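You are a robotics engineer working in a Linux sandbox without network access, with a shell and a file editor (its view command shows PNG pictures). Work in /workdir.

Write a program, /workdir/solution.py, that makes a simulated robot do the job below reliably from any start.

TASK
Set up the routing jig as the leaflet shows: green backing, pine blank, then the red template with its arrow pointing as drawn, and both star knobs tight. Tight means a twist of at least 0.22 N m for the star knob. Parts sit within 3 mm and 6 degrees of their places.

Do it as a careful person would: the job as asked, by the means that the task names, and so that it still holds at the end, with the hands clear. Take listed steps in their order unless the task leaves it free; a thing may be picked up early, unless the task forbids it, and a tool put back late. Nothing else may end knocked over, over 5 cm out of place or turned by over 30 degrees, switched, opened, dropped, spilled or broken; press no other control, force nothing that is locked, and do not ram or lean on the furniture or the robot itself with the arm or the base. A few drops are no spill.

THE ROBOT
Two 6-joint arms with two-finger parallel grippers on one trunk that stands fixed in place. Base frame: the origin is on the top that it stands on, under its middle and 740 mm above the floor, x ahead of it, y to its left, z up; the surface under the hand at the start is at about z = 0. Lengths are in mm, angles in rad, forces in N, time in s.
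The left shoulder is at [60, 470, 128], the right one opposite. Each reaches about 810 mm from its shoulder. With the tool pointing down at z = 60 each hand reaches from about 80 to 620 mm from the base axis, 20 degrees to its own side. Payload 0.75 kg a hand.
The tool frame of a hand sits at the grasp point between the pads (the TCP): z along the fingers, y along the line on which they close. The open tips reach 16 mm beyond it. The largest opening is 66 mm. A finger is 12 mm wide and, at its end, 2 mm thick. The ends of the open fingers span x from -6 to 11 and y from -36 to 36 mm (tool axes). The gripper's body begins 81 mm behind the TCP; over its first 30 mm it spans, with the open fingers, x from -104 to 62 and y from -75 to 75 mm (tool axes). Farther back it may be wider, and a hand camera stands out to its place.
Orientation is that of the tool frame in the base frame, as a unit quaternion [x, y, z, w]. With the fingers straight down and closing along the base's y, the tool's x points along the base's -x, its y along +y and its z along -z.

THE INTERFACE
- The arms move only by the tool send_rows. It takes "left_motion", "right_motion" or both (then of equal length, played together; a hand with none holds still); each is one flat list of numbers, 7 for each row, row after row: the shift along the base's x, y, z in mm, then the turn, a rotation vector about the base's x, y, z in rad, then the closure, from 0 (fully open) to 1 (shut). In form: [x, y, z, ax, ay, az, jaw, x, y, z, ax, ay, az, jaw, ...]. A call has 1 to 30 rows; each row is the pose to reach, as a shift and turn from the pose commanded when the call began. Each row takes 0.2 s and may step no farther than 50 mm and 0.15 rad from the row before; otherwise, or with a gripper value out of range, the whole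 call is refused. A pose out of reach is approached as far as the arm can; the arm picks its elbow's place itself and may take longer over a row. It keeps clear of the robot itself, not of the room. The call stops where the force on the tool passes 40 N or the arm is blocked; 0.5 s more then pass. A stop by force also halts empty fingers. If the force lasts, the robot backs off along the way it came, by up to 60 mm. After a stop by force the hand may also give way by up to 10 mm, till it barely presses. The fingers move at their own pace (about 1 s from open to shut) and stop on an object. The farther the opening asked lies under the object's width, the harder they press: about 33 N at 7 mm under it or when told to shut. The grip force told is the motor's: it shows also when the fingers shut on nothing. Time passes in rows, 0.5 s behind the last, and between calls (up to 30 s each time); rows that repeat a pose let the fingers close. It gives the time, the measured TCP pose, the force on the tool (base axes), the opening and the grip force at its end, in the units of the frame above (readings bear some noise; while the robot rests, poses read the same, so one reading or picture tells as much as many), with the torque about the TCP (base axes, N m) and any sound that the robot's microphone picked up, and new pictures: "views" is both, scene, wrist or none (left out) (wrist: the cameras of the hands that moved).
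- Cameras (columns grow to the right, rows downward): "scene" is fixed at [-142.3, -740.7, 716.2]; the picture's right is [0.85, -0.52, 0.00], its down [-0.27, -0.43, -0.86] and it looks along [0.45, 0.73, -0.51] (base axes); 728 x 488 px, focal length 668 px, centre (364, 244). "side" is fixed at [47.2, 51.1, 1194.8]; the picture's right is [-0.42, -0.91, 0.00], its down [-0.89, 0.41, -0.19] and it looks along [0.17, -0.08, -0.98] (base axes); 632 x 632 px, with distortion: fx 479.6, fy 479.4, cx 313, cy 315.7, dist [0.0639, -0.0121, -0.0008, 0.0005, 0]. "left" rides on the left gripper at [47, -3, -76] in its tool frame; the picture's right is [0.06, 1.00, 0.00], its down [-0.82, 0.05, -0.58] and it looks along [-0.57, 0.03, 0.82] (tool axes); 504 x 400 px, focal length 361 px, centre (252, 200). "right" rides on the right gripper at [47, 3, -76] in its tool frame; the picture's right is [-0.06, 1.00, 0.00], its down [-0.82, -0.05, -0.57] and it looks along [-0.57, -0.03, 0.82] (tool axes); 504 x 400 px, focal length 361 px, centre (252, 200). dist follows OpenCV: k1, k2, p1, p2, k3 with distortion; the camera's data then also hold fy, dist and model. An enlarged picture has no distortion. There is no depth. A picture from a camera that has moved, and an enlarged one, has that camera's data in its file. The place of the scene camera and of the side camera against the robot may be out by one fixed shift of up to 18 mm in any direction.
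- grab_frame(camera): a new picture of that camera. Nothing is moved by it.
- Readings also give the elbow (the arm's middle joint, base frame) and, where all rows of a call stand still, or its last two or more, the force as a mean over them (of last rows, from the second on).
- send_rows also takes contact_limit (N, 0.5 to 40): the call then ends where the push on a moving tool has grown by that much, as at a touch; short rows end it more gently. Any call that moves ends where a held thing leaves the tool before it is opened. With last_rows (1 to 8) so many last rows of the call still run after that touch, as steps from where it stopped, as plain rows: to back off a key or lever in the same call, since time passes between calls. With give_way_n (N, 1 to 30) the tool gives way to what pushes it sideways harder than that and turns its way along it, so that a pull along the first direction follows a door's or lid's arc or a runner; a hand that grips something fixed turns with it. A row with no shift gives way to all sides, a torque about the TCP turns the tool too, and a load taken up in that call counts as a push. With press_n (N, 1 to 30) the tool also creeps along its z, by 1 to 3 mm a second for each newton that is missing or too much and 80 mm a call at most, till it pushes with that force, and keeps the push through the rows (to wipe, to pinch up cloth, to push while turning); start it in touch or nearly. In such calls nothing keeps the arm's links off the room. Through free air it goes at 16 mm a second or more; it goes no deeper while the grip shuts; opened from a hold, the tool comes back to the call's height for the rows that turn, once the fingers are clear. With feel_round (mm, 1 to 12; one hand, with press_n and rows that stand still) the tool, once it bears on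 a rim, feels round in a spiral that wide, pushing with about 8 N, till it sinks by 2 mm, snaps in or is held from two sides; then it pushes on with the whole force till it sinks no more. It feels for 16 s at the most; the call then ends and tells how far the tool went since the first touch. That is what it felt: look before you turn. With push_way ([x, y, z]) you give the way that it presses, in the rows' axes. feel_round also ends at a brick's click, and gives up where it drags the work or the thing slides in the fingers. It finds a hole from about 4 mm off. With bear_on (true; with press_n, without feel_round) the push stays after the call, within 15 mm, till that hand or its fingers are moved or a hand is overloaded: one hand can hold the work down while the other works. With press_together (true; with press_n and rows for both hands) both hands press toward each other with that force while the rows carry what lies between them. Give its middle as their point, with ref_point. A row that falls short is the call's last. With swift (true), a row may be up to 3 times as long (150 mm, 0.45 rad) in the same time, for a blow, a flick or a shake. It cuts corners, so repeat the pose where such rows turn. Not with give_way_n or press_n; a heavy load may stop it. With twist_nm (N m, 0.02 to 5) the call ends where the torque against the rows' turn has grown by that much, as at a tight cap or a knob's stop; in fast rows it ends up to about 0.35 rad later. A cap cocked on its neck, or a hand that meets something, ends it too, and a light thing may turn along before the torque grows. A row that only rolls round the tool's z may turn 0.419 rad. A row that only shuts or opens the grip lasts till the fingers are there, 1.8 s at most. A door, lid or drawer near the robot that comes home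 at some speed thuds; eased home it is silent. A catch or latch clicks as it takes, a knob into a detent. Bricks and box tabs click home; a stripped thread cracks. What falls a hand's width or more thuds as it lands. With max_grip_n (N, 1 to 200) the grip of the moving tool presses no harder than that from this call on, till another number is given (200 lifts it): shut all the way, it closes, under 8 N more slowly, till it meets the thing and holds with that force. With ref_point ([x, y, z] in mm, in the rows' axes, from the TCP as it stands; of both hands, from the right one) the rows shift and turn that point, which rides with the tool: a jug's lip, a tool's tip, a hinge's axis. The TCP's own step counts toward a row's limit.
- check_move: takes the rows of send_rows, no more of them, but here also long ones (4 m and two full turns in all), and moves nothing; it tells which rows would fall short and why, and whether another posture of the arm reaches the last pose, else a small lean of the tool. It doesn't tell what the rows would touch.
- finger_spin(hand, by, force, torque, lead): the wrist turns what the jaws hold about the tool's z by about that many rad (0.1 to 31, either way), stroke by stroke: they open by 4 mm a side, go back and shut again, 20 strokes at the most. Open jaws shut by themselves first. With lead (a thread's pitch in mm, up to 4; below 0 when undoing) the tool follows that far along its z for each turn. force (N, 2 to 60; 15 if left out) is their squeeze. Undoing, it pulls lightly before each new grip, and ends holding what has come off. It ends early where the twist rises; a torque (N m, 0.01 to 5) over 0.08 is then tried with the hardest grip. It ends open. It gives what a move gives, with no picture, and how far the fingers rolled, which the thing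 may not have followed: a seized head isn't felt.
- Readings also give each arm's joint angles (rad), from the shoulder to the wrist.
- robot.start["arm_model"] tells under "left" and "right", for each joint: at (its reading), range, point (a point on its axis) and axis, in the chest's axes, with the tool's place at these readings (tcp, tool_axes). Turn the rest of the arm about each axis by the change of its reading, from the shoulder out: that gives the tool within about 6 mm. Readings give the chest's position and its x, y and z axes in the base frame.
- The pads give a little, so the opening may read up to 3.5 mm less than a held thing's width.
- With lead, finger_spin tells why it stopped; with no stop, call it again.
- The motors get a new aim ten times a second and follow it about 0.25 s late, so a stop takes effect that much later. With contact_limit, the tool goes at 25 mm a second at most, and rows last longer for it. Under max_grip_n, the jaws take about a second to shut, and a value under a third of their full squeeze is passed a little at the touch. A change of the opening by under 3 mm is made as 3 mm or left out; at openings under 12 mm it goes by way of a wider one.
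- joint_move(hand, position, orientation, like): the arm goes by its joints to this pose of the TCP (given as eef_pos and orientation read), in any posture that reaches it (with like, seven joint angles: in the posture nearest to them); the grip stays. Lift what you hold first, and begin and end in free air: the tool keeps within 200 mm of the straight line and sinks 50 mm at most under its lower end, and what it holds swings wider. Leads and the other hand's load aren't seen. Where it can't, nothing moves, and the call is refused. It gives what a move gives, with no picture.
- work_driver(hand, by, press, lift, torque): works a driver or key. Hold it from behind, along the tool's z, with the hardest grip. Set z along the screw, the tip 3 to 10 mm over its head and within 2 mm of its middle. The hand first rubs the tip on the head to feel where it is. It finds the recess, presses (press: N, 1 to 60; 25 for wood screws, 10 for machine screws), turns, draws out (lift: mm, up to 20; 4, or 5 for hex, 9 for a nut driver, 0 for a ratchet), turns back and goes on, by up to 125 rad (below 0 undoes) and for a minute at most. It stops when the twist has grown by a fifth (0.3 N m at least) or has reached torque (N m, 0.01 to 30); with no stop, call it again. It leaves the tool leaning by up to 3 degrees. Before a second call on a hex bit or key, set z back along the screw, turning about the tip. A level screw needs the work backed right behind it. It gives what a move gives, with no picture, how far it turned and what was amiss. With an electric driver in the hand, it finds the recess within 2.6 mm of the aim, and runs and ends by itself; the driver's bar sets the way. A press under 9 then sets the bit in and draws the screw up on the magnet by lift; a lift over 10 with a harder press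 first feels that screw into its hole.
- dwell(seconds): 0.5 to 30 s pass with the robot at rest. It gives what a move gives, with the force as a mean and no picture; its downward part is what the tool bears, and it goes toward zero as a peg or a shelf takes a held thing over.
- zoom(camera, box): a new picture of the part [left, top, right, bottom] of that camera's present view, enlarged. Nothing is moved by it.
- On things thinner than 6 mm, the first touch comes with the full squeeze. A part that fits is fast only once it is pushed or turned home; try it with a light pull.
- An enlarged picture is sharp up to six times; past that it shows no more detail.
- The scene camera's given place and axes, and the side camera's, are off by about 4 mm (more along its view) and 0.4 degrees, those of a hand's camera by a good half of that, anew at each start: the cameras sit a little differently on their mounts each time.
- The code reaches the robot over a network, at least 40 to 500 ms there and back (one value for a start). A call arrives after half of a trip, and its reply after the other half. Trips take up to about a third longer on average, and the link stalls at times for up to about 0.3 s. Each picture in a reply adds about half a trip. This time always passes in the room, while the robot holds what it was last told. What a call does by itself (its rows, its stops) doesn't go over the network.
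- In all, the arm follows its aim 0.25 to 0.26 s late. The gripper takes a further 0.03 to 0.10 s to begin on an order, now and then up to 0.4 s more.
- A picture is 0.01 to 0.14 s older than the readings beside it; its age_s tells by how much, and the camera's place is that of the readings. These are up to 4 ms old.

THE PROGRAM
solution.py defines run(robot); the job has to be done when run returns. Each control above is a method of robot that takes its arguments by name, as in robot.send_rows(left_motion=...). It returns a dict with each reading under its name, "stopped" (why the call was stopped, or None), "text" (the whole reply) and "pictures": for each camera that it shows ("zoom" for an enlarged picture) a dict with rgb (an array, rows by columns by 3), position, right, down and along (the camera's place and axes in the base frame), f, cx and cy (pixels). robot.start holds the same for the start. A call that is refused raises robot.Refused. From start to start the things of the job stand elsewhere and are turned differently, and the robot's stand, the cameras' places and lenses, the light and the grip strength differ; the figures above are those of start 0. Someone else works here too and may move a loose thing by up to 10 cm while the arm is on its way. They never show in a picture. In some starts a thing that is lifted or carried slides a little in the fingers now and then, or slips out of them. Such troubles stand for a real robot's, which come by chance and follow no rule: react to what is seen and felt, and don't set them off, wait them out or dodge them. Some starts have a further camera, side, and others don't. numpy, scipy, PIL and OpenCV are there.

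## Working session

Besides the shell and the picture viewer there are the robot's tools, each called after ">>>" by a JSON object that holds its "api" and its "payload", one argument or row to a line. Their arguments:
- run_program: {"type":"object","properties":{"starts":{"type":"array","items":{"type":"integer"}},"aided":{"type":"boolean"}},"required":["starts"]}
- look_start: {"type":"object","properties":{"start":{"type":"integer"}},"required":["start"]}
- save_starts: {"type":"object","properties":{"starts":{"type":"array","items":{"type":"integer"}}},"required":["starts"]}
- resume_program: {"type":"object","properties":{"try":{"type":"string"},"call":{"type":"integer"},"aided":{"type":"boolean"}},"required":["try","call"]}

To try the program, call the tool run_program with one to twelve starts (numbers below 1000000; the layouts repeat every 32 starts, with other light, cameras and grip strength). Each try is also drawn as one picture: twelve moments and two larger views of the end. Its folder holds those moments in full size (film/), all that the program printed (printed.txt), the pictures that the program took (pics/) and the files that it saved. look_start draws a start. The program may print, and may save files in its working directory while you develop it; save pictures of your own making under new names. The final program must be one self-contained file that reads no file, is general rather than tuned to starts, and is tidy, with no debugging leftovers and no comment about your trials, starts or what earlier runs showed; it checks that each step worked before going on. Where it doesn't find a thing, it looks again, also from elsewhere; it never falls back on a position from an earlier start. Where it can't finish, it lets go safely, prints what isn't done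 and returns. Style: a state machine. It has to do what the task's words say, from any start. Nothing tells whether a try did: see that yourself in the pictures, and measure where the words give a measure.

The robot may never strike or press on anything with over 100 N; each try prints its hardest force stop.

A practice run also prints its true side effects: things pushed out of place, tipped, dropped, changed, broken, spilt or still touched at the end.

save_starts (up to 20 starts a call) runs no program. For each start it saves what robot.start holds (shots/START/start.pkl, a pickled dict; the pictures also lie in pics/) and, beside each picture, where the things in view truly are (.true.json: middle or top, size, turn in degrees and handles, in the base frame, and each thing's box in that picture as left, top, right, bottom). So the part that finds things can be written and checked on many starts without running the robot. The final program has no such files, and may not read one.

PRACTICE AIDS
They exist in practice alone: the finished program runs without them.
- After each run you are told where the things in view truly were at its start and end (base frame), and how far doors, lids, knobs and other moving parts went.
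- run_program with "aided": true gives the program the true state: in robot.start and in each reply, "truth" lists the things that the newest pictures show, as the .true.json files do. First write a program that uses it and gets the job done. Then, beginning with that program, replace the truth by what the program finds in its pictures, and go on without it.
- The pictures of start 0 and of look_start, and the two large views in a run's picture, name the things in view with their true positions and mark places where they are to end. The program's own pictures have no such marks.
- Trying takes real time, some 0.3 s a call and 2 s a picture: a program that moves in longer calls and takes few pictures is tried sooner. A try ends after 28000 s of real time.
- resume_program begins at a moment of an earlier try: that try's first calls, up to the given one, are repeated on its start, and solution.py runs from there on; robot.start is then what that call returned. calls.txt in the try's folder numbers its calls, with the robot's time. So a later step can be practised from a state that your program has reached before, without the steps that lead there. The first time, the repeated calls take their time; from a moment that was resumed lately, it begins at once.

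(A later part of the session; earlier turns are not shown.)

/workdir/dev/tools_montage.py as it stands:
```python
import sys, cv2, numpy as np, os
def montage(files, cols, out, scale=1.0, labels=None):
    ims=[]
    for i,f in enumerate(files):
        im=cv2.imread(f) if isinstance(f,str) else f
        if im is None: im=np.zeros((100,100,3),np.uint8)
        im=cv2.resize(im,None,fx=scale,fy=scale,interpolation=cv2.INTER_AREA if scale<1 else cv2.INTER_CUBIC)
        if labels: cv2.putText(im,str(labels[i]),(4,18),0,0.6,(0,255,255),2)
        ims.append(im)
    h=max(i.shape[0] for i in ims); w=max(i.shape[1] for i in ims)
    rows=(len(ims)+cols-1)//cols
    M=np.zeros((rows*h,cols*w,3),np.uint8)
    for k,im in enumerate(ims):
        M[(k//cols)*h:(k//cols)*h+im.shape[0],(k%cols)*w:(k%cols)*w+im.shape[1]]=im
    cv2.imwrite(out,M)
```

```bash
cd /workdir; cat src/30_view.py src/40_things.py
```

```text
# ----------------------------------------------------------------------------
# Pictures, and fitting a thing's edges to them.
# ----------------------------------------------------------------------------

def finger_hulls(opening):
    """The corners of both fingers and of their carriers, in the tool's frame."""
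    finger = np.array([[8.3, 0, 16.1], [8.3, 2.2, 16.1], [-1.5, 0, 16.1], [-1.5, 2.2, 16.1],
                       [22.6, 0, -52], [22.6, 29.5, -52], [-12.9, 0, -52], [-12.9, 29.5, -52]])
    carrier = np.array([[x, y, z] for x, z in ((23, -40), (0, -40), (-12, -52)) for y in (8, 90)])
    return [(hull + [0, opening / 2, 0]) * [1, way, 1] for hull in (finger, carrier) for way in (1, -1)]


def sample(image, pixels):
    """The image's values at an array of (column, row) places."""
    flat = pixels.reshape(-1, pixels.shape[-2], 2).astype(np.float32)
    values = cv2.remap(image, flat, None, cv2.INTER_LINEAR, borderMode=cv2.BORDER_REPLICATE)
    return values.reshape(pixels.shape[:-1] + image.shape[2:])


def tints(rgb):
    """Lightness, redness and yellowness, as logarithms."""
    r, g, b = np.moveaxis(np.log(rgb + 6.0), -1, 0)
    return np.stack([(r + g + b) / 3, r - g, g - b], -1)


class View:
    """A hand camera's picture and the joint readings at which it was taken."""

    def __init__(self, arm, picture, q, opening=None):
        self.arm, self.q = arm, q
        self.f, self.centre = picture["f"], np.array([picture["cx"], picture["cy"]]) - 0.5
        self.rgb = cv2.GaussianBlur(picture["rgb"].astype(np.float32), (0, 0), 0.7)
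        self.free = np.ones(self.rgb.shape[:2], np.uint8)
        if opening is not None:
            self.free = self.without([apply(self.tool, hull) for hull in finger_hulls(opening)], 3)

    @property
    def tool(self):
        return self.arm.chain.forward(self.q + self.arm.offset)

    @property
    def pose(self):
        return self.tool @ self.arm.mount

    def bench_tint(self):
        """The commonest dull colour of the picture."""
        values = tints(self.rgb[::4, ::4][self.free[::4, ::4] > 0])
        values = values[np.abs(values[:, 1:]).max(1) < 0.22]
        grey = np.median(values, axis=0)
        for _ in range(5):
            near = np.argsort(np.abs((values - grey) * [0.1, 1, 1]).sum(1))
            grey = np.median(values[near[:len(near) // 2 + 1]], axis=0)
        return grey

    def tint(self, rgb):
        """The tints of colours against that of the bench."""
        return tints(rgb) - self.arm.grey

    def project(self, points, camera=None):
        seen = apply(inverse(self.pose if camera is None else camera), points)
        return self.centre + self.f * seen[..., :2] / np.maximum(seen[..., 2:], 1.0)

    def at_height(self, pixels, height):
        """Where the rays through pixels meet a level plane."""
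        camera = self.pose
        flat = (np.asarray(pixels, float) - self.centre) / self.f
        rays = flat @ camera[:3, :2].T + camera[:3, 2]
        return camera[:3, 3] + rays * (height - camera[2, 3]) / np.minimum(rays[..., 2:], -0.05)

    def without(self, hulls, margin=2):
        """The mask of free pixels, less those that convex things hide."""
        free, camera = self.free.copy(), self.pose
        for hull in hulls:
            ahead = hull[apply(inverse(camera), hull)[:, 2] > 5]
            if len(ahead) > 2:
                outline = cv2.convexHull(np.round(self.project(ahead, camera)).astype(np.int32))
                cv2.fillConvexPoly(free, outline, 0)
                cv2.polylines(free, [outline], True, 0, 2 * margin)
        return free

    def shows(self, pixels, free=None):
        free = self.free if free is None else free
        u, v = np.moveaxis(np.round(pixels).astype(int), -1, 0)
        rows, columns = free.shape
        inside = (u > 2) & (u < columns - 3) & (v > 2) & (v < rows - 3)
        return inside & (free[v.clip(0, rows - 1), u.clip(0, columns - 1)] > 0)


OUTLINE, CREASE, HOLE, INLAY = range(4)


class Prism:
    """A flat outline, given as points and outward normals, drawn out along z."""

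    def __init__(self, outline, low, high, frame=None):
        self.points, self.normals = outline
        self.low, self.high = low, high
        self.frame = np.eye(4) if frame is None else frame
        self.hull = apply(self.frame, np.vstack([self.points + UP * low, self.points + UP * high]))

    def edges(self, eye):
        """Points, directions, outward ways and kinds of the edges that an eye sees."""
        eye = apply(inverse(self.frame), eye)
        facing = ((eye - self.points) * self.normals).sum(1) > 0
        along, parts = np.cross(UP, self.normals), []
        for z, way in ((self.high, 1), (self.low, -1)):
            cap = (eye[2] - z) * way > 0
            seen = facing | cap
            parts.append((self.points[seen] + UP * z, along[seen],
                          self.normals[seen] if cap else np.tile(UP * way, (seen.sum(), 1)),
                          np.where(facing & cap, CREASE, OUTLINE)[seen]))
        heights = np.arange(self.low + 1.5, self.high - 1, 2.0)
        for i in np.flatnonzero(facing != np.roll(facing, 1)):
            corner = (self.points[i] + self.points[i - 1]) / 2
            ways = np.tile([UP, self.normals[i] + self.normals[i - 1]], (len(heights), 1, 1))
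            parts.append((corner + heights[:, None] * UP, ways[:, 0], ways[:, 1], np.full(len(heights), OUTLINE)))
        points, along, out, kinds = map(np.concatenate, zip(*parts))
        turn = self.frame[:3, :3].T
        return apply(self.frame, points), along @ turn, out @ turn, kinds


class Mark:
    """An outline on the face at height z: a hole's rim, or the border of another colour."""

    def __init__(self, outline, z, kind=HOLE, way=1):
        self.points, self.normals = outline
        self.z, self.kind, self.way = z, kind, way

    def edges(self, eye):
        count = len(self.points) if (eye[2] - self.z) * self.way > 0 else 0
        return (self.points[:count] + UP * self.z, np.cross(UP, self.normals[:count]),
                self.normals[:count], np.full(count, self.kind))


class Pin(Prism):
    """A rod under a thing, which shows only from the side."""

    def edges(self, eye):
        side_on = abs(eye[1]) > 2 * (eye[2] - self.high)
        return tuple(part[:len(part) * int(side_on)] for part in super().edges(eye))


class Lines:
    """Straight stretches of an outline: (start, end, outward way) each."""

    def __init__(self, lines, step=2.0):
        rows = [(point, unit(np.subtract(b, a)), out) for a, b, out in lines
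                for point in np.linspace(a, b, round(math.dist(a, b) / step) + 2)[1:-1]]
        self.rows = np.array(rows, float)

    def edges(self, eye):
        return (*np.moveaxis(self.rows, 1, 0), np.full(len(self.rows), OUTLINE))


def circle(radius, x=0.0, y=0.0, count=32):
    angles = np.arange(count) * 2 * math.pi / count
    normals = np.c_[np.cos(angles), np.sin(angles), np.zeros(count)]
    return radius * normals + [x, y, 0], normals


def polygon(corners, step=4.0):
    """Points along the sides of a polygon whose corners run anticlockwise."""
    corners = np.c_[corners, np.zeros(len(corners))]
    points, normals = [], []
    for a, b in zip(corners, np.roll(corners, -1, 0)):
        count = max(6, round(np.linalg.norm(b - a) / step))
        points.append(np.linspace(a, b, count))
        normals.append(np.tile(unit(np.cross(b - a, UP)), (count, 1)))
    return np.vstack(points), np.vstack(normals)


def rectangle(length, width, step=4.0):
    return polygon(np.array([[1, 1], [-1, 1], [-1, -1], [1, -1]]) * [length / 2, width / 2], step)


class Edges:
    """For each visible edge point of a thing, the colour steps found across it in one view."""

    def __init__(self, kind, place, view, free, spread, widest):
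        camera = view.pose
        eye = apply(inverse(place), camera[:3, 3])
        points, along, out, kinds = map(np.concatenate, zip(*[e.edges(eye) for e in kind.edges]))
        to_image = inverse(place) @ camera
        pixels = view.project(points, to_image)
        seen = view.shows(pixels, free)
        self.total, self.count = len(points), int(seen.sum())
        if not self.count:
            return
        points, along, out, kinds, pixels = (v[seen] for v in (points, along, out, kinds, pixels))
        tangent = view.project(points + 0.05 * along, to_image) - pixels
        self.weight = np.clip(np.linalg.norm(tangent, axis=1) / 0.05, 0.2, 1.0)
        tangent = unit(tangent)
        normal = tangent[:, ::-1] * [1, -1]
        normal *= np.where((normal * (view.project(points + 0.05 * out, to_image) - pixels)).sum(1) < 0, -1, 1)[:, None]
        moves = np.array([view.project(points + 0.01 * axis, to_image) - pixels for axis in np.eye(3)])
        slope = (moves * normal).sum(2).T / 0.01
        self.slope = np.c_[slope, np.cross(points, slope)]
        self.doubt = np.sqrt(((self.slope @ spread) * self.slope).sum(1))
        reach = int(np.clip(2.5 * self.doubt.max() + 2, 3, widest))
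        steps = np.arange(-reach - 3, reach + 3.1, 0.5)
        line = pixels[:, None] + steps[:, None] * normal[:, None]
        colours = sum(sample(view.rgb, line + k * tangent[:, None]) for k in (-1.2, 0, 1.2)) / 3
        step = colours[:, 7:-5] - colours[:, 5:-7]
        height = np.linalg.norm(step, axis=2)
        inner, outer = view.tint(colours[:, 1:-11]), view.tint(colours[:, 11:-1])
        like_in, like_out = kind.likeness(inner), kind.likeness(outer)
        fitting = np.choose(kinds[:, None], [
            (0.1 + 0.9 * like_in) * (1 - 0.6 * like_out),
            0.05 + 0.45 * np.maximum(like_in, like_out),
            (0.1 + 0.9 * like_out) * np.where(step.sum(2) > 0, 1, 0.8 * (1 - like_in)),
            np.clip(inner[..., 2] - outer[..., 2], 0, 0.3) / 0.3])
        contrast = height / (0.05 * colours[:, 6:-6].sum(2) / 3 + 4)
        value = (fitting * contrast ** 2 / (1 + contrast ** 2) * view.shows(line[:, 6:-6], free))[:, 1:-1]
        before, top, after = height[:, :-2], height[:, 1:-1], height[:, 2:]
        value *= (top >= before) & (top > after)
        exact = steps[7:-7] + 0.25 * (after - before) / np.maximum(2 * top - before - after, 1e-6)
        best = np.argsort(-value, axis=1)[:, :5]
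        self.offsets = np.take_along_axis(exact, best, 1)
        self.values = np.take_along_axis(value, best, 1)
        self.pixels, self.normal, self.kinds = pixels, normal, kinds


class Fit:
    """The pose at which a thing's edges best match some views, near an expected pose.

    spread is the covariance of that pose, as a shift and turn in the thing's own frame.
    """

    def __init__(self, kind, expected, spread, views, hulls=(), tries=24, widest=30):
        self.pose, self.support, self.seen, self.merit = expected, 0.0, 0.0, -1e9
        self.information, self.quality = np.zeros((6, 6)), 0.0
        masks = [view.without(hulls) for view in views]
        prior, doubt = np.linalg.inv(spread), spread
        draws = np.random.default_rng(0).standard_normal((tries, 6)) @ np.linalg.cholesky(spread).T
        for scale in (1.0, 0.3, 0.05):
            self.edges = [Edges(kind, self.pose, view, free, doubt * scale ** 2, widest)
                          for view, free in zip(views, masks)]
            found = [e for e in self.edges if e.count]
            if sum(e.count for e in found) < 12:
                return
            slope, offsets, values, weight, wide = (
                np.concatenate([getattr(e, name) for e in found])
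                for name in ("slope", "offsets", "values", "weight", "doubt"))
            here = six_of(inverse(expected) @ self.pose)
            moves = np.vstack([np.zeros(6), draws[:int(tries * scale ** 2)] * scale])
            for width in np.geomspace(max(min(np.median(wide), widest / 2) * 0.6, 0.8), 0.6, 9):
                misses = offsets - (moves @ slope.T)[..., None]
                share = values * np.exp(-0.5 * (misses / width) ** 2)
                match = share.sum(2)
                share *= (weight / (match + 0.08))[..., None] / (width ** 2 + 0.3)
                information = np.einsum("tn,ni,nj->tij", share.sum(2), slope, slope, optimize=True)
                pull = (share * misses).sum(2) @ slope - (moves + here) @ prior
                moves += np.linalg.solve(information + prior, pull[..., None])[..., 0]
            stray = (((moves + here) @ prior) * (moves + here)).sum(1)
            best = int(np.argmax(np.log1p(match / 0.15) @ weight - stray))
            self.pose = self.pose @ nudge(moves[best])
        self.information = information[best]
        self.spread = np.linalg.inv(self.information + prior)
        self.support = float(np.average(match[best] > 0.12, weights=weight))
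        self.seen = sum(e.count / e.total for e in found)
        self.merit = float(weight @ (np.minimum(match[best], 0.5) - 0.15) - stray[best] / 4)
        self.quality = float(np.average(np.minimum(match[best], 0.5) * 2, weights=weight))


def spread_of(*deviations):
    """A covariance from three deviations in mm and three in degrees."""
    return np.diag(np.r_[deviations[:3], np.radians(deviations[3:])] ** 2)

# ----------------------------------------------------------------------------
# The things of the job. A thing's frame is at the middle of its top face.
# ----------------------------------------------------------------------------

def rise(value, low, high):
    return np.clip((value - low) / (high - low), 0, 1)


def dull(t):
    return 1 - rise(np.hypot(t[..., 1], t[..., 2]), 0.12, 0.22)


def pale_wood(t):
    return (rise(t[..., 1] + t[..., 2], 0.2, 0.33) * rise(t[..., 2] - t[..., 1], -0.03, 0.04)
            * (1 - rise(t[..., 2], 0.5, 0.7)))


def dark_wood(t):
    return rise(t[..., 1], 0.13, 0.21) * rise(t[..., 1] - t[..., 2], -0.04, 0.02) * (1 - rise(t[..., 1], 0.45, 0.6))


def red(t):
    return rise(t[..., 1] - t[..., 2], 0.2, 0.45)


def green(t):
    return rise(-t[..., 1], 0.1, 0.22)


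def brass(t):
    return rise(t[..., 2] - t[..., 1], 0.14, 0.3) * rise(t[..., 2], 0.3, 0.45) * rise(t[..., 1], -0.15, -0.05)


def white(t):
    return dull(t) * rise(t[..., 0], -0.3, 0.3)


def steel(t):
    return dull(t) * (0.6 + 0.4 * rise(np.abs(t[..., 0]), 0.1, 0.4))


def black(t):
    return dull(t) * (1 - rise(t[..., 0], -0.6, 0.1))


def star():
    angles = np.arange(60) * 2 * math.pi / 60
    radii = 15.8 + 1.6 * np.cos(6 * angles)
    points = np.c_[radii * np.cos(angles), radii * np.sin(angles), np.zeros(60)]
    return points, unit(np.cross(np.roll(points, -1, 0) - np.roll(points, 1, 0), UP))


def block(length, width, low, high, x=0.0, y=0.0):
    """A solid for clearance checks: its frame, its half sizes and whether it is round."""
    return pose([x, y, (low + high) / 2]), np.array([length, width, high - low]) / 2, False


def rod(radius, low, high, x=0.0, y=0.0):
    return pose([x, y, (low + high) / 2]), np.array([radius, radius, (high - low) / 2]), True


def skin(half, is_round, step=14.0):
    """Points along the rims of a solid, at several heights."""
    rim = circle(half[0], count=12)[0] if is_round else rectangle(2 * half[0], 2 * half[1], step)[0]
    return np.vstack([rim + UP * z for z in np.linspace(-half[2], half[2], 2 + int(half[2] / 15))])


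class Kind:
    """What one sort of thing looks like and how much room it takes."""

    def __init__(self, name, size, likeness, edges=None, solids=None):
        self.name, self.size, self.likeness = name, np.array(size, float), likeness
        length, width, self.height = size
        self.edges = edges or [Prism(rectangle(length, width), -self.height, 0)]
        self.solids = solids or [block(length, width, -self.height, 0)]
        self.round = self.solids[0][2]
        self.middle = np.array([0, 0, -self.height / 2])
        self.hulls = [apply(frame, skin(half, is_round)) for frame, half, is_round in self.solids]
        self.points = np.vstack(self.hulls)


BASE_HEIGHT = 18.0
STUD_HEIGHT = 57.0
PIN_HOLES = [(38.4, 60.0), (38.4, -60.0)]
PEG_HOLES = [(-35.2, 45.0), (-35.2, -45.0)]
STUDS = [(0.0, 80.0), (0.0, -80.0)]
ARROW = [(-52, -7), (20, -7), (20, -18), (54, 0), (20, 18), (20, 7), (-52, 7)]

BASE = Kind("base", (140, 250, 18), pale_wood,
            [Prism(rectangle(140, 250, 6), -18, 0)]
            + [Mark(circle(4.25, *hole, 20), -0.6) for hole in PIN_HOLES]
            + [Mark(circle(6.3, *hole, 24), -0.6) for hole in PEG_HOLES],
            [block(140, 250, -18, 0)] + [rod(3, 0, STUD_HEIGHT, *stud) for stud in STUDS])
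FENCE = Kind("fence", (160, 20, 35), steel,
             [Prism(rectangle(160, 20), -24, 0)] + [Pin(circle(4, x, 0, 12), -34.5, -25) for x in (60, -60)],
             [block(160, 20, -24, 0), rod(4, -35, -24, 60), rod(4, -35, -24, -60)])
PEG = Kind("peg", (12, 12, 40), brass, [Prism(circle(6), -39, -1)], [rod(6, -40, 0)])
BACKING = Kind("backing", (150, 56, 12), green)
BLANK = Kind("blank", (150, 56, 19), pale_wood)
TEMPLATE = Kind("template", (192, 54, 8), red,
                [Prism(rectangle(192, 54), -8, 0), Mark(polygon(ARROW, 3), 0)]
                + [Mark(circle(3.4, x, 0, 16), -0.3) for x in (80, -80)])
COLLAR = Kind("collar", (22, 22, 10), white,
              [Prism(circle(11, count=40), -10, 0), Mark(circle(3.3, count=20), 0)], [rod(11, -10, 0)])
KNOB = Kind("knob", (35, 31, 24), black,
            [Mark(star(), 0, OUTLINE), Mark(circle(5.5), 0, INLAY)], [rod(17.5, -14, 0), rod(10, -24, -14)])
HOLDER = Kind("holder", (180, 94, 20), dark_wood)
LEAFLET = Kind("leaflet", (297, 420, 1), white, [Mark(rectangle(297, 420, 8), 0, OUTLINE)],
               [block(357, 420, -110, 0, -30)])
REST = Kind("template rest", (124, 50, 12), dark_wood)
FINGERS = Kind("fingers", (10, 70, 70), black, [Lines([
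    (np.multiply(a, [1, way, 1]), np.multiply(b, [1, way, 1]), np.multiply(out, [1, way, 1]))
    for way in (1, -1) for a, b, out in (((8.3, 35.2, 16), (18, 53.7, -30), (1, 0, 0)),
                                         ((8.3, 33, 16), (-1.5, 33, 16.2), (0, -1, 0)),
                                         ((-1.5, 33, 16.2), (-10.9, 33, -40), (0, -1, 0)))], 1.2)])


class Solids:
    """A set of boxes and rods, placed in the room."""

    def __init__(self, placed):
        """placed: (pose, solids) pairs."""
        rows = [(inverse(place @ frame), half, is_round) for place, solids in placed
                for frame, half, is_round in solids]
        self.backs, self.halves, self.round = map(np.array, zip(*rows))

    def distance(self, points):
        """From each point to the nearest solid; below 0 inside one."""
        local = np.abs(points @ self.backs[:, :3, :3].transpose(0, 2, 1) + self.backs[:, None, :3, 3])
        local[self.round, :, 0] = np.hypot(local[self.round, :, 0], local[self.round, :, 1])
        local[self.round, :, 1] = -1e3
        beyond = local - self.halves[:, None]
        outside = np.maximum(beyond, 0)
        return (np.sqrt(np.einsum("ijk,ijk->ij", outside, outside)) + np.minimum(beyond.max(2), 0)).min(0)

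    def above_bench(self):
        """The same without the first solid, which is the bench itself."""
        rest = copy.copy(self)
        rest.backs, rest.halves, rest.round = self.backs[1:], self.halves[1:], self.round[1:]
        return rest

    def hide(self, eye, point):
        return self.distance(np.linspace(eye, point, 60)).min() < -1
```

```bash
cd /workdir; cat src/50_find.py src/55_detect.py
```

```text
# ----------------------------------------------------------------------------
# Finding the base, and calibrating the arms on it.
# ----------------------------------------------------------------------------

CELL = 2.0
BENCH = np.stack(np.meshgrid(np.arange(-60, 660, CELL), np.arange(-300, 720, CELL)), -1)


def overhead(views, height, value):
    """The mean over views of some value of their pixels, on a level plane; and how many saw it."""
    points = np.dstack([BENCH, np.full(BENCH.shape[:2], height)])
    total, count = np.zeros((2,) + BENCH.shape[:2], np.float32)
    for view in views:
        pixels = view.project(points)
        seen = view.shows(pixels) & (np.linalg.norm(points - view.pose[:3, 3], axis=2) < 750)
        total += seen * sample(value(view).astype(np.float32), pixels)
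        count += seen
    return total / np.maximum(count, 1), count


def stencil(length, width, yaw, rim):
    """A filter that takes the mean inside a turned rectangle, less the mean in a rim round it."""
    half = int(math.hypot(length + 2 * rim, width + 2 * rim) / 2 / CELL) + 1
    x, y = np.meshgrid(*[np.arange(-half, half + 1) * CELL] * 2)
    c, s = math.cos(yaw), math.sin(yaw)
    outside = np.maximum(np.abs(c * x + s * y) - length / 2, np.abs(c * y - s * x) - width / 2)
    inner, outer = outside < 0, (outside > 0) & (outside < rim)
    return (inner / inner.sum() - outer / outer.sum()).astype(np.float32)


def best_rectangles(image, length, width, yaws, count, rim=10.0):
    """The places and turns at which a rectangle stands out best in an overhead image."""
    scores = np.array([cv2.filter2D(image, -1, stencil(length, width, yaw, rim)) for yaw in yaws])
    best, turn = scores.max(0), scores.argmax(0)
    rows, columns = np.nonzero(best == cv2.dilate(best, np.ones((15, 15))))
    order = np.argsort(-best[rows, columns])[:count]
    return [(best[r, c], BENCH[r, c], yaws[turn[r, c]]) for r, c in zip(rows[order], columns[order])]


def carried(m):
    """Turns a small shift and turn in a child frame m into the same in its parent."""
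    r, (x, y, z) = m[:3, :3], m[:3, 3]
    cross = np.array([[0, -z, y], [z, 0, -x], [-y, x, 0]])
    return np.block([[r, cross @ r], [np.zeros((3, 3)), r]])


def learn_camera(arm, shots):
    """From pictures with the fingers open, learn the camera's colour cast and its place on the hand."""
    arm.grey = np.median([View(arm, picture, q, FULL_OPENING).bench_tint() for picture, q in shots], axis=0)
    blend = View(arm, {**shots[0][0], "rgb": np.mean([picture["rgb"] for picture, _ in shots], axis=0)}, arm.q)
    fit = Fit(FINGERS, blend.tool, spread_of(2.2, 2.2, 2.2, 0.25, 0.25, 0.25), [blend], tries=60)
    if fit.support > 0.6:
        arm.mount = arm.first_mount = inverse(fit.pose) @ blend.pose
    return [View(arm, picture, q, FULL_OPENING) for picture, q in shots]


class Calibration:
    """The joints' offsets, the cameras' mounts and the base's place, from sightings of the base."""

    DOUBT = np.r_[np.tile([0.04] * 6 + [0.6] * 3 + [0.004] * 3, 2), 25, 25, 0.005]
    JITTER = spread_of(0.15, 0.15, 0.15, 0.05, 0.05, 0.05)

    def __init__(self, arms, place):
        self.arms, self.first_place = arms, place
        self.values, self.spread = np.zeros(27), np.diag(self.DOUBT ** 2)
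        self.sightings = {}
        self.adopt(self.values)

    def adopt(self, values):
        for arm, own in zip(self.arms, (values[:12], values[12:24])):
            arm.offset, arm.mount = own[:6].copy(), arm.first_mount @ nudge(own[6:])
        self.base = pose([*(self.first_place + values[24:26]), BASE_HEIGHT], rot_z(values[26]))

    def jitter(self, view):
        """How much one view's own reading errors blur the base's pose."""
        carry = carried(inverse(self.base) @ view.tool)
        return carry @ self.JITTER @ carry.T

    def slopes(self, views):
        """How the base, as each view should see it, moves with each value."""
        back = [inverse(self.base) @ view.pose for view in views]
        slopes = np.zeros((len(views), 6, 27))
        for i, step in enumerate(np.diag(self.DOUBT) * 0.01):
            self.adopt(self.values + step)
            for k, view in enumerate(views):
                if i > 23 or view.arm is self.arms[i // 12]:
                    slopes[k, :, i] = six_of(back[k] @ inverse(view.pose) @ self.base) / step[i]
        self.adopt(self.values)
        return slopes

    def sight(self, view, hulls=()):
        """Fit the base in a view, and keep the result if it is a good one."""
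        slope = self.slopes([view])[0]
        spread = 2 * slope @ self.spread @ slope.T + 9 * self.jitter(view)
        fit = Fit(BASE, self.base, spread, [view], hulls, tries=60, widest=45)
        self.sightings.pop(view, None)
        if fit.seen > 0.15 and fit.support > 0.6:
            blurred = np.linalg.solve(np.eye(6) + fit.information @ self.jitter(view), fit.information)
            self.sightings[view] = (inverse(fit.pose) @ view.pose, (blurred + blurred.T) / 2)
        return fit

    def misfit(self, view):
        seen, information = self.sightings[view]
        miss = six_of(seen @ inverse(view.pose) @ self.base)
        return miss, miss @ information @ miss

    def solve(self, rounds=4):
        views = list(self.sightings)
        for turn in range(rounds):
            normal, pull = np.diag(self.DOUBT ** -2.0), -self.values / self.DOUBT ** 2
            for view, slope in zip(views, self.slopes(views)):
                miss, size = self.misfit(view)
                trust = 1.0 if turn == 0 and rounds > 1 else 1 / (1 + size / 30)
                weighted = trust * slope.T @ self.sightings[view][1]
                normal += weighted @ slope
                pull -= weighted @ miss
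            self.spread = np.linalg.inv(normal)
            self.values = self.values + self.spread @ pull
            self.adopt(self.values)

    def learn(self, views):
        """Take in views, those that show most of the base first."""
        def share(view):
            return view.shows(view.project(apply(self.base, BASE.edges[0].hull))).mean()

        for view in sorted(views, key=share, reverse=True):
            self.sight(view)
            self.solve()
        for view in views:
            self.sight(view)
        self.solve()


def rough_base(views):
    wood, _ = overhead(views, BASE_HEIGHT, lambda view: pale_wood(view.tint(view.rgb)))
    return best_rectangles(wood * (BENCH[..., 1] > -50), 140, 250, [0.0], 1, rim=25)[0][:2]

# ----------------------------------------------------------------------------
# Finding the loose things: guesses from colour, each then tried by its edges.
# ----------------------------------------------------------------------------

RESTING = spread_of(3, 3, 2, 1.5, 1.5, 3)
LEANING = spread_of(4, 4, 6, 6, 6, 4)


def blobs(view, mask, height, least, most):
    """The pixels of each blob whose size, at this height, lies between two areas in square mm."""
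    count, labels, stats, middles = cv2.connectedComponentsWithStats((mask & (view.free > 0)).astype(np.uint8))
    for i in range(1, count):
        away = np.linalg.norm(view.at_height(middles[i], height) - view.pose[:3, 3])
        if away < 650 and least < stats[i, cv2.CC_STAT_AREA] * (away / view.f) ** 2 < most:
            yield np.argwhere(labels == i)[:, ::-1].astype(float)


def lying(kind, middle, heading):
    """The pose of a round thing that lies on its side, its top toward the heading."""
    turn = rot_z(heading) @ rot_y(math.pi / 2)
    return pose(middle - turn @ kind.middle, turn)


def peg_guesses(view, floor):
    for pixels in blobs(view, brass(view.tint(view.rgb)) > 0.5, floor + 15, 70, 900):
        yield pose(view.at_height(pixels.mean(0), floor + 20) + UP * 20), spread_of(2, 2, 1.5, 2, 2, 1)
        ground = view.at_height(pixels, floor + 6)
        way = np.linalg.eigh(np.cov(ground.T))[1][:, -1]
        yield lying(PEG, ground.mean(0), math.atan2(way[1], way[0])), spread_of(1.5, 2, 2, 6, 2, 1)
        yield pose(view.at_height(pixels.mean(0), floor + 20) + UP * 20), spread_of(8, 8, 3, 20, 20, 1)


def knob_guesses(view, floor):
    tint = view.tint(view.rgb)
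    for pixels in blobs(view, tint[..., 2] - np.maximum(tint[..., 1], 0) * 0.5 > 0.25, floor + 24, 35, 220):
        for yaw in (0, rad(20), rad(40)):
            yield pose(view.at_height(pixels.mean(0), floor + 24), rot_z(yaw)), spread_of(1.5, 1.5, 1.5, 2, 2, 10)


def collar_guesses(view, floor):
    tint = view.tint(view.rgb)
    size = int(30 * view.f / view.pose[2, 3]) | 1
    light = cv2.morphologyEx(tint[..., 0].astype(np.float32), cv2.MORPH_TOPHAT, np.ones((size, size)))
    mask = cv2.morphologyEx(((light > 0.3) & (dull(tint) > 0.5)).astype(np.uint8), cv2.MORPH_OPEN, np.ones((3, 3)))
    for pixels in blobs(view, mask > 0, floor + 10, 130, 620):
        yield pose(view.at_height(pixels.mean(0), floor + 10)), spread_of(2.5, 2.5, 1.5, 2, 2, 1)


def bar_guesses(kind, views, top):
    """Guesses for a long thing whose top is at about this height."""
    def value(view):
        tint = view.tint(view.rgb)
        if kind is FENCE:
            return np.clip(tint[..., 0], -0.4, 0.7) * dull(tint) - 0.3 * (1 - dull(tint))
        return kind.likeness(tint) - 0.3

    image = overhead(views, top, value)[0]
    for _, place, yaw in best_rectangles(image, *kind.size[:2], np.radians(np.arange(0, 180, 4)), 3 + 3 * (kind is FENCE)):
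        for turn in (0, math.pi)[:1 + (kind is TEMPLATE)]:
            yield pose([*place, top], rot_z(yaw + turn))


def guesses(kind, views, floor):
    """Poses and spreads to try, for a thing that rests on a surface at this height."""
    if kind.round:
        finder = {PEG: peg_guesses, KNOB: knob_guesses, COLLAR: collar_guesses}[kind]
        return [guess for view in views for guess in finder(view, floor)]
    if kind is not FENCE:
        return [(place, LEANING if floor else RESTING) for place in bar_guesses(kind, views, floor + kind.height)]
    standing = [(place, spread_of(3, 3, 5, 3, 3, 3)) for place in bar_guesses(kind, views, floor + 39)]
    return standing + [(place @ pose([0, 12 * way, -10], rot_x(-way * math.pi / 2)), spread_of(3, 2, 3, 2, 3, 2))
                       for place in bar_guesses(kind, views, floor + 20) for way in (1, -1)]


def facing_views(kind, place, views, solids):
    """The nearest of the views that see a place."""
    middle = apply(place, kind.middle)
    ends = apply(place, kind.middle + np.outer([-0.4, 0, 0.4], [kind.size[0], 0, 0]))
    good = [view for view in views
            if view.shows(view.project(ends)).any() and not solids.hide(view.pose[:3, 3], middle + UP * 4)]
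    return sorted(good, key=lambda view: np.linalg.norm(view.pose[:3, 3] - middle))[:4]


def detect(kind, views, solids, floors):
    """The places where a kind of thing shows in the views, the surest first."""
    tried, fits = [], []
    for place, spread in (guess for floor in floors for guess in guesses(kind, views, floor)):
        if any(np.array_equal(spread, other_spread) and np.abs(place - other)[:3, 3].max() < 4
               and np.abs(place - other)[:3, :3].max() < 0.15 for other, other_spread in tried):
            continue
        tried.append((place, spread))
        seeing = facing_views(kind, place, views, solids)
        fit = Fit(kind, place, spread, seeing) if seeing else None
        if fit and fit.support > 0.55 and fit.seen > 0.4 and fit.merit > 5:
            if solids.distance(apply(fit.pose, [kind.middle]))[0] > 1:
                fits.append(fit)
    found = []
    for fit in sorted(fits, key=lambda fit: -fit.merit):
        taken = Solids([(other.pose, kind.solids) for other in found]) if found else None
        if not taken or taken.distance(apply(fit.pose, [kind.middle]))[0] > kind.size[1] / 4:
            found.append(fit)
    return found


def find_leaflet(base, views):
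    """The leaflet stands behind the base and leans back; it may stand to either side."""
    fits = [Fit(LEAFLET, base @ pose([155, y, -13.5], rot_y(rad(-60.7))) @ pose([148.5, 0, 0]),
                spread_of(4, 15, 8, 2, 0.5, 1.5), views) for y in range(-120, 121, 30)]
    return max(fits, key=lambda fit: fit.merit)
```

```bash
cd /workdir; cat src/60_plan.py; cat dev/lib.py dev/plantest.py
```

```text
# ----------------------------------------------------------------------------
# The bench as far as it is known, and ways to take and carry things across it.
# ----------------------------------------------------------------------------

# What stands round the base: the walls to its left and behind it, and the next job to its right.
SURROUNDINGS = [block(2000, 200, -100, 900, 0, 504), block(200, 2400, -100, 900, 460, 0),
                block(112, 62, -18, 13, 20, -425), block(90, 20, -18, 110, 20, -428),
                block(135, 135, -18, 176, -10, -600), block(220, 560, -18, 250, 260, -750)]
BENCH_TOP = [block(3000, 3000, -200, 0)]
POST = [rod(54, 0, 45), rod(36, 0, 120), rod(28, 0, 600, -8)]
ARM_FOOT = [rod(106, 0, 14), rod(70, 0, 80), rod(58, 0, 165)]
PAD = np.array([3.3, 0, 11])        # the middle of the pads' grip, in the tool's frame


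def finger_points():
    """Points on one shut finger and its carrier, each with the room that it needs."""
    rows = []
    for back in (0, 3, 6, 10, 14, 19, 25, 32, 40, 50, 62, 76):
        depth = min(back, 62)
        for x in np.linspace(-1.5 - 0.45 * depth, 8.3 + 0.2 * depth + 0.15 * max(depth - 25, 0), 3 + back // 20):
            rows += [(x, y, 16 - back, 0.7 + 0.06 * back) for y in (0.15 * max(back - 20, 0), 2.2 + 0.43 * depth)]
    return np.array(rows)


FINGER = finger_points()
HAND = np.array([(x, y, z, 6) for z, xs in ((-72, (-24, 0, 24)), (-84, (-37, 30)), (-100, (-37, 30)))
                 for x in xs for y in np.linspace(-77, 77, 9)]
                + [(x, y, z, 6) for x, z in ((52, -73), (63, -85), (50, -94)) for y in (-10, 10)]
                + [(x, y, z, 8) for x, z in ((-60, -90), (-82, -81), (-104, -85), (-104, -110), (-90, -130))
                   for y in (-23, 0, 23)]
                + [(0, 0, z, 48) for z in (-140, -170, -200)], float)


class Thing:
    def __init__(self, kind, place):
        self.kind, self.pose = kind, place
        self.loose = True


def level(kind, place):
    """The pose of a thing, made exact where it plainly rests flat, its top up if it has two alike."""
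    if place[2, 2] < -0.1 and kind not in (FENCE, KNOB):
        place = place @ pose(2 * kind.middle, rot_x(math.pi))
    if lean_of(place) < rad(2.5 if kind is FENCE else 6 if kind.round else 3):
        middle = apply(place, kind.middle)
        if abs(middle[2] - kind.height / 2) < 2.5:
            middle[2] = kind.height / 2
        return pose(middle - kind.middle, rot_z(yaw_of(place)))
    return place


def alike(kind, place, any_spin=False):
    """The poses in which a thing looks the same as in this one."""
    if not kind.round:
        return [place] if kind is TEMPLATE else [place, place @ pose(rotation=rot_z(math.pi))]
    if lean_of(place) > rad(8) and kind is not KNOB:
        across = unit(np.cross(UP, place[:3, 2]))
        place = pose(place[:3, 3], np.c_[np.cross(across, place[:3, 2]), across, place[:3, 2]])
        ends = [place, place @ pose(2 * kind.middle, rot_y(math.pi))]
        return [end @ pose(rotation=rot_z(spin)) for end in ends for spin in (0, math.pi)]
    count = 6 if kind is KNOB and not any_spin else 24
    return [place @ pose(rotation=rot_z(spin)) for spin in np.arange(count) * 2 * math.pi / count]


class Grasp:
    """A way to hold a thing: the tool's pose in the thing's frame. Only some suit putting it in place."""

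    def __init__(self, cost, point, axes, width, installs, pad=PAD):
        self.cost, self.width, self.installs = cost, width, installs
        self.tool = pose(np.array(point) - axes @ pad, axes)
        self.opening = min(FULL_OPENING, width + 13)


def grasps_of(kind):
    """All ways to hold a kind of thing, the best first."""
    grasps = []
    if kind is KNOB:
        grasps += [Grasp(0, (0, 0, -9), tool_axes(0), 31, True, PAD * [0, 1, 1])]
        grasps += [Grasp(1 + abs(pitch) / 30, (0, 0, -7), tool_axes(0, rad(pitch)), 31, False)
                   for pitch in (15, -15, 30, -30)]
    elif kind.round:
        depths = (12, 7) if kind is PEG else (3.5, 2.2)
        grasps += [Grasp(abs(pitch) / 20 + deep / 2 + back / 4, (0, 0, -depths[deep]), tool_axes(0, rad(pitch)),
                         kind.size[0], abs(pitch) <= 30, PAD + UP * back)
                   for pitch in (0, 10, -10, 20, -20, 30, -30, 40, -40, 50, -50)
                   for deep in (0, 1) for back in ((0, 3.5) if abs(pitch) > 30 or pitch == 0 else (0,))]
    else:
        depth = {FENCE: 13, BACKING: 2.8, BLANK: 4.5, TEMPLATE: 2.2}[kind]
        for yaw, along, pitch in itertools.product((0, math.pi), (0, 18, -18, 36, -36, 54, -54),
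                                                   (0, 15, -15, 30, -30)):
            # The camera has to see the thing's end.
            ahead = (kind.size[0] / 2 - along * math.cos(yaw))
            sees_end = ahead < {30: 55, 15: 76, 0: 112}.get(pitch, 200)
            grasps.append(Grasp(abs(along) / 20 + abs(pitch) / 12, (along, 0, -depth + abs(pitch) / 18),
                                tool_axes(yaw, rad(pitch)), kind.size[1],
                                sees_end and abs(along) < 40 and abs(pitch) < 20))
    return sorted(grasps, key=lambda grasp: grasp.cost)


class Bench:
    """All that is known to stand on the bench."""

    def __init__(self, calibration):
        self.calibration, self.things = calibration, []

    def solids(self, *without, fixed_only=False):
        base = self.calibration.base
        placed = [(np.eye(4), BENCH_TOP + POST), (base, BASE.solids + SURROUNDINGS)]
        placed += [(pose(arm.chain.shoulder * [1, 1, 0]), ARM_FOOT) for arm in self.calibration.arms]
        return Solids(placed + [(thing.pose, thing.kind.solids) for thing in self.things
                                if thing not in without and not (fixed_only and thing.loose)])


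def clearances(arm, q, opening, solids, load=None):
    """The room left round the fingers, the rest of the arm, and a load given as points in the tool's frame."""
    true = q + arm.offset
    elbow, wrist, tool = arm.chain.links(true)
    fingers = FINGER[:, :3] + [0, opening / 2, 0]
    riding = [fingers, fingers * [1, -1, 1], HAND[:, :3]] + ([] if load is None else [load])
    upper = rot_z(arm.chain.sign * true[0]) @ rot_y(true[1])
    links = np.vstack([np.linspace(elbow, wrist, 7),
                       arm.chain.shoulder + np.array([[-22, 42, 305], [-22, -42, 305]]) @ upper.T])
    away = solids.distance(np.vstack([links, apply(tool, np.vstack(riding))]))
    on_links, on_fingers, on_hand, on_load = np.split(away, np.cumsum([len(links), 2 * len(FINGER), len(HAND)]))
    return ((on_fingers - np.tile(FINGER[:, 3], 2)).min(),
            min((on_hand - HAND[:, 3]).min(), on_links[:7].min() - 50, on_links[7:].min() - 6),
            on_load.min(initial=1e3))


def strain(arm, tool, openings, solids, lift):
    """A cost for working at this pose, after coming down by lift (a shift); infinite if there is no room."""
    q, above = arm.joints_for(tool), arm.joints_for(shifted(tool, lift))
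    if q is None or above is None or abs(q[5] - above[5]) > 1 or abs(q[5]) > 2.85:
        return math.inf
    fingers, rest = 1e3, 1e3
    for joints, opening in [(q, opening) for opening in openings] + [(above, FULL_OPENING)]:
        room = clearances(arm, joints, opening, solids)
        fingers, rest = min(fingers, room[0]), min(rest, room[1])
        if min(fingers, rest) < 0:
            return math.inf
    return (max(0, 1 - fingers / 5) ** 2 + 2 * max(0, 1 - rest / 20) ** 2 + 0.1 * abs(q[5])
            + 2 * max(0, 0.55 - (q[2] - arm.chain.crank)))


class Plan:
    """An arm takes a thing with a grasp and brings it to a target: its place in the jig, or a resting spot."""

    def __init__(self, cost, arm, thing, seen_as, grasp, target, installs):
        self.cost, self.arm, self.thing, self.seen_as = cost, arm, thing, seen_as
        self.grasp, self.target, self.installs = grasp, target, installs


APPROACH = 50.0     # how far over a thing the hand stops to look


class Planner:
    """Plans for one thing, with all else standing where it is."""

    def __init__(self, bench, thing, step):
        self.bench, self.thing, self.kind, self.step = bench, thing, thing.kind, step
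        self.solids, self.grasps = bench.solids(thing), grasps_of(thing.kind)
        self.left, self.right = bench.calibration.arms
        self.known = {}

    def best_of(self, arm, grasp, place, any_spin=False, lift=APPROACH):
        """The cheapest of a pose's likenesses for this grasp: (cost, pose)."""
        key = (arm, grasp, place.tobytes(), any_spin)
            options = [(math.inf, place)]
            for like in alike(self.kind, place, any_spin):
                tool = like @ grasp.tool
                if tool[2, 2] < -0.55 and abs(tool[2, 1]) < 0.2:
                    way = UP if lift != APPROACH else -tool[:3, 2]
                    options.append((strain(arm, tool, (grasp.opening, grasp.width), self.solids, way * lift), like))
            self.known[key] = min(options, key=lambda option: option[0])

    def move(self, arm, start, target, installs=False):
        """The best plan that takes the thing from one pose to another with one grasp, or None."""
        best = None
        for grasp in self.grasps:
            if best and grasp.cost >= best.cost - 0.3:
                break
            if grasp.installs or not installs:
                taking, seen_as = self.best_of(arm, grasp, start)
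                if taking < math.inf:
                    release = raised(target, self.step.release) if installs else target
                    leaving, left_as = self.best_of(arm, grasp, release, True, self.step.hover if installs else 40)
                    cost = grasp.cost + taking + leaving
                    if cost < (best.cost if best else math.inf):
                        best = Plan(cost, arm, self.thing, seen_as, grasp, target @ inverse(release) @ left_as, installs)
        return best

    def install(self, start):
        return self.move(self.left, start, self.bench.calibration.base @ self.step.goal, True)

    def spots(self, arm, turn, count):
        """Roomy poses on the bench, in the given turn, that this arm and the left one reach."""
        grid = np.stack(np.meshgrid(np.arange(130, 460, 20.0), np.arange(-110, 520, 20.0)), -1).reshape(-1, 2)
        away = np.array([np.linalg.norm(grid - one.chain.shoulder[:2], axis=1) for one in (arm, self.left)])
        keep = (away.max(0) < 575) & (away.min(0) > 240)
        grid, away = grid[keep], away.max(0)[keep]
        sides = self.solids.above_bench()
        room = sides.distance(np.c_[grid, np.full(len(grid), 6.0)])
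        detour = np.linalg.norm(grid - self.thing.pose[:2, 3], axis=1)
        worth = np.minimum(room, 70) - 0.25 * np.maximum(away - 530, 0) - 0.03 * detour
        options = []
        for i in np.argsort(-worth)[:40]:
            for yaw in np.radians(np.arange(0, 180, 30))[:1 if self.kind.round and turn[2, 2] > 0.9 else 6]:
                place = pose(rotation=rot_z(yaw) @ turn)
                points = apply(place, self.kind.points)
                place[:3, 3] = [*(grid[i] - apply(place, self.kind.middle)[:2]), -points[:, 2].min()]
                gap = sides.distance(points + place[:3, 3]).min()
                if gap > 12:
                    options.append((worth[i] + min(gap, 40), place))
        return [place for _, place in sorted(options, key=lambda option: -option[0])[:count]]

    def by_way_of(self, start, turn, onward, count=12):
        """A plan to a resting spot from which the function onward finds a plan."""
        for arm in (self.left, self.right):
            if any(self.best_of(arm, grasp, start)[0] < math.inf for grasp in self.grasps):
                for spot in self.spots(arm, turn, count):
                    plan = self.move(arm, start, spot)
                    if plan and onward(spot):
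                        plan.cost += 6
                        return plan
        return None

    def stand_up(self, start):
        return self.by_way_of(start, np.eye(3), self.install)

    def plan(self):
        start = self.thing.pose
        flat = rot_z(-math.atan2(start[1, 1], start[0, 1])) @ start[:3, :3]
        return (self.install(start) or self.stand_up(start)
                or self.by_way_of(start, np.round(flat), self.stand_up))


def route(arm, goal, solids, opening, load=None):
    """The stops of a clear way through the air to a pose of the tool."""
    end = arm.joints_for(goal, 0.0)

    def room(q):
        return min(clearances(arm, q, opening, solids, load))

    def over(q, height, drawn_in):
        tool = arm.chain.forward(q + arm.offset)
        out = (tool[:3, 3] - arm.chain.shoulder) * [1, 1, 0]
        way = unit(out) * np.sign(380 - np.linalg.norm(out))
        for shift in range(drawn_in, 200, 20):
            stop = arm.joints_for(shifted(tool, way * shift + UP * max(height - tool[2, 3], 0)))
            if stop is not None and room(stop) > 5:
                return stop
        return q

    def least_room(stops):
        path = [q for a, b in zip([arm.q] + stops, stops) for q in arm.swing(a, b, 25.0)]
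        ease = np.minimum(np.arange(1, len(path) + 1), np.arange(len(path))[::-1])
        return min(room(q) - min(22, min(ends) + 6 * steps) for q, steps in zip(path, ease))

    ends = (room(arm.q) - 1, room(end) - 1)
    best = (least_room([end]), [end])
    for height, drawn_in in itertools.product((130, 170, 220, 280), (0, 60, 120)):
        if best[0] >= 0:
            break
        first, last = over(arm.q, height, drawn_in), over(end, height, drawn_in)
        for stops in ([first, end], [last, end], [first, last, end]):
            margin = least_room(stops)
            if best[0] < 0 and margin > best[0] + 0.5:
                best = (margin, stops)
    return best[1]


def viewpoint(arm, point, distance, solids, heading=None):
    """A pose of the tool from which its camera sees a point between the fingertips, from about this far."""
    options = []
    for yaw, pitch, nearer in itertools.product(np.radians(np.arange(0, 360, 20)), (0, 12, 25), (1, 0.8, 0.65)):
        axes = tool_axes(yaw, rad(pitch))
        ray = axes @ arm.mount[:3, :3] @ unit([0, -0.2, 1])
        tool = pose(point - ray * distance * nearer - axes @ arm.mount[:3, 3], axes)
        q = arm.joints_for(tool)
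        if q is not None:
            turn = abs(q[5] - arm.q[5]) if heading is None else 3 * abs(wrap(yaw - heading))
            options.append((0.4 * turn + 4 * (1 - nearer) - pitch / 50, q, tool))
    for _, q, tool in sorted(options, key=lambda option: option[0]):
        if min(clearances(arm, q, FULL_OPENING, solids)) > 15 and not solids.hide((tool @ arm.mount)[:3, 3], point + UP * 25):
            return tool
    return None
import pickle, json, numpy as np, cv2, glob, os
from tools_montage import montage
def load(s): return pickle.load(open(f'/workdir/shots/{s}/start.pkl','rb'))
def truth(s):
    things={}
    for f in glob.glob(f'/workdir/shots/{s}/pics/*.true.json'):
        for t in json.load(open(f))['things']:
            things[(t['name'],tuple(t['centre']))]=t
    return list(things.values())
def proj(p,X):
    R=np.array([p['right'],p['down'],p['along']]); c=(np.asarray(X,float)-p['position'])@R.T
    x=c[...,0]/c[...,2]; y=c[...,1]/c[...,2]
    if 'dist' in p:
        k1,k2,p1,p2,k3=p['dist']; r2=x*x+y*y; d=1+k1*r2+k2*r2*r2+k3*r2**3
        x,y=x*d+2*p1*x*y+p2*(r2+2*x*x), y*d+p1*(r2+2*y*y)+2*p2*x*y
    return np.stack([p['cx']+p['f']*x,p['cy']+p.get('fy',p['f'])*y],-1)
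def ortho(p,x0,x1,y0,y1,z,res):
    xs=np.arange(x1,x0,-res); ys=np.arange(y1,y0,-res)
    X=np.stack(np.broadcast_arrays(xs[:,None],ys[None,:],np.float64(z)),-1)
    uv=proj(p,X).astype(np.float32)
    return cv2.remap(p['rgb'],uv[...,0],uv[...,1],cv2.INTER_CUBIC)
def loadpic(png):
    p=json.load(open(png[:-4]+'.json'))
    for k in('position','right','down','along','dist'):
        if k in p: p[k]=np.array(p[k],float)
    p['rgb']=cv2.imread(png)[...,::-1].copy(); return p
def loadlog(d):
    L=pickle.load(open(glob.glob(f'/workdir/runs/{d}*/log.pkl')[0],'rb'))
    for r in [L['start']]+[l['r'] for l in L['log']]:
        for p in r['pictures'].values(): p['rgb']=cv2.imdecode(p['rgb'],1)
    return L
class Fake: pass
def calibrated(d):
    import core
    L=loadlog(d); r=Fake(); r.start=L['start']; arms={h:core.Arm(r,h) for h in('left','right')}; S=[]
    for l in L['log']:
        if 'left_eef_pos' in l['r']:
            for a in arms.values(): a.read(l['r'])
        for h,p in l['r']['pictures'].items():
            if h=='zoom': h=l['args']['camera']
            if h in arms and not (l['tag']=='view' and l['r'].get('stopped')): S.append((arms[h],p,arms[h].q,arms[h].width,l))
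    for a in arms.values():
        sh=[(p,q) for b,p,q,w,l in S if b is a and l['tag']=='view']
        if sh: core.learn_camera(a,sh)
    V=[]
    for a,p,q,w,l in S:
        v=core.View(a,p,q,w); v.raw=p['rgb']; v.tag=l['tag']; v.reply=l['r']; v.w=w; V.append(v)
    Lf=[v for v in V if v.arm.side=='left' and v.tag=='view']
    sc,p=core.rough_base(Lf); C=core.Calibration([arms['left'],arms['right']],p); C.learn(Lf); C.learn([v for v in V if v.arm.side=='right' and v.tag=='view'])
    return C,arms,V
def draw(view,fits,k=1,im=None):
    import core
    if im is None:
        im=view.raw[...,::-1].copy(); im[view.free==0]=im[view.free==0]//2+np.uint8([60,0,0])
        im=cv2.resize(im,None,fx=k,fy=k,interpolation=cv2.INTER_CUBIC)
    for kind,T in fits:
        e=core.Edges(kind,T,view,view.free,np.eye(6)*1e-9,3)
        if not e.count: continue
        m=(e.values*np.exp(-.5*(e.offsets/.6)**2)).sum(1)
        for u,ok in zip(e.pixels,m>.12): cv2.circle(im,(int((u[0]+.5)*k),int((u[1]+.5)*k)),0 if k<2 else 1,(0,255,0) if ok else (255,0,255),-1)
    return im
np.set_printoptions(precision=2,suppress=True,linewidth=170)
def alltruth(s):
    T=[t for t in truth(s%32)]
    return T
def rectify(v,T,L,W,res):
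    import core
    x,y=np.meshgrid(np.arange(-L/2,L/2,res)+res/2,np.arange(W/2,-W/2,-res)-res/2)
    return core.sample(v.raw[...,::-1].copy(),v.project(core.apply(T,np.dstack([x,y,0*x]))))
def grid(im,res,step=10):
    h,w=im.shape[:2]; im=im.copy()
    for k in np.arange(-200,201,step):
        x=int(w/2+k/res); y=int(h/2-k/res)
        if 0<=x<w: im[:6+6*(k%50==0),x]=(0,255,255); im[-6:,x]=(0,255,255)
        if 0<=y<h: im[y,:6+6*(k%50==0)]=(0,255,255); im[y,-6:]=(0,255,255)
    return im
from lib import *; import core; from core import *
import sys,time
N={'aluminum fence':FENCE,'fiberboard backing':BACKING,'pine blank':BLANK,'arrow template':TEMPLATE,'stop peg':PEG,'spacer collar':COLLAR,'star knob':KNOB}
BASES=json.load(open('bases.json'))
def world(s):
    r=Fake(); r.start=load(s); arms=[Arm(r,'left'),Arm(r,'right')]; b=BASES[str(s)]
    C=Calibration(arms,np.array(b[:2],float)); B=Bench(C); T=truth(s)
    def fix(k,p): t=Thing(k,p); t.loose=False; B.things.append(t)
    L=[t for t in T if t['name']=='routing jig leaflet']; H=[t for t in T if t['name']=='peg holder']
    fix(LEAFLET,pose([L[0]['centre'][0]-94 if L else b[0]+155,L[0]['centre'][1] if L else b[1],4.5],rot_y(rad(-60.7)))@pose([148.5,0,0]))
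    fix(HOLDER,pose([*H[0]['centre'][:2],20],rot_z(rad(H[0]['yaw']+90))) if H else pose([b[0]+10,b[1]-205,20]))
    for t in T:
        if t['name'] in N:
            k=N[t['name']]; R=rot_z(rad(t['yaw']))
            if t['tilt']>20: R=R@rot_x(rad(t['tilt']))
            B.things.append(Thing(k,pose(np.array(t['centre'])-R@k.middle,R)))
            if k is TEMPLATE: fix(REST,raised(B.things[-1].pose,-8))
    return B,arms
if __name__=='__main__':
  for s in (map(int,sys.argv[1:]) if sys.argv[1:] else range(32)):
    B,arms=world(s); o=[]; t0=time.time()
    for st in leaflet_steps():
        w=st.kind.name[:3]+':'
        for k in range(5):
            P=[Planner(B,t,st).plan() for t in B.things if t.kind is st.kind and t.loose]
            if not any(P):
                w+='FAIL'; t=[t for t in B.things if t.kind is st.kind and t.loose][0]; w+=str(np.round(t.pose[:2,3])); t.pose=B.calibration.base@st.goal; t.loose=False; break
            p=min(filter(None,P),key=lambda p:p.cost); p.thing.pose=p.target; w+=p.arm.side[0].upper()
            if p.installs: p.thing.loose=False; w+='%.1f'%p.cost; break
        o.append(w)
    print(s,' '.join(o),'%.0fs'%(time.time()-t0),flush=True)
```

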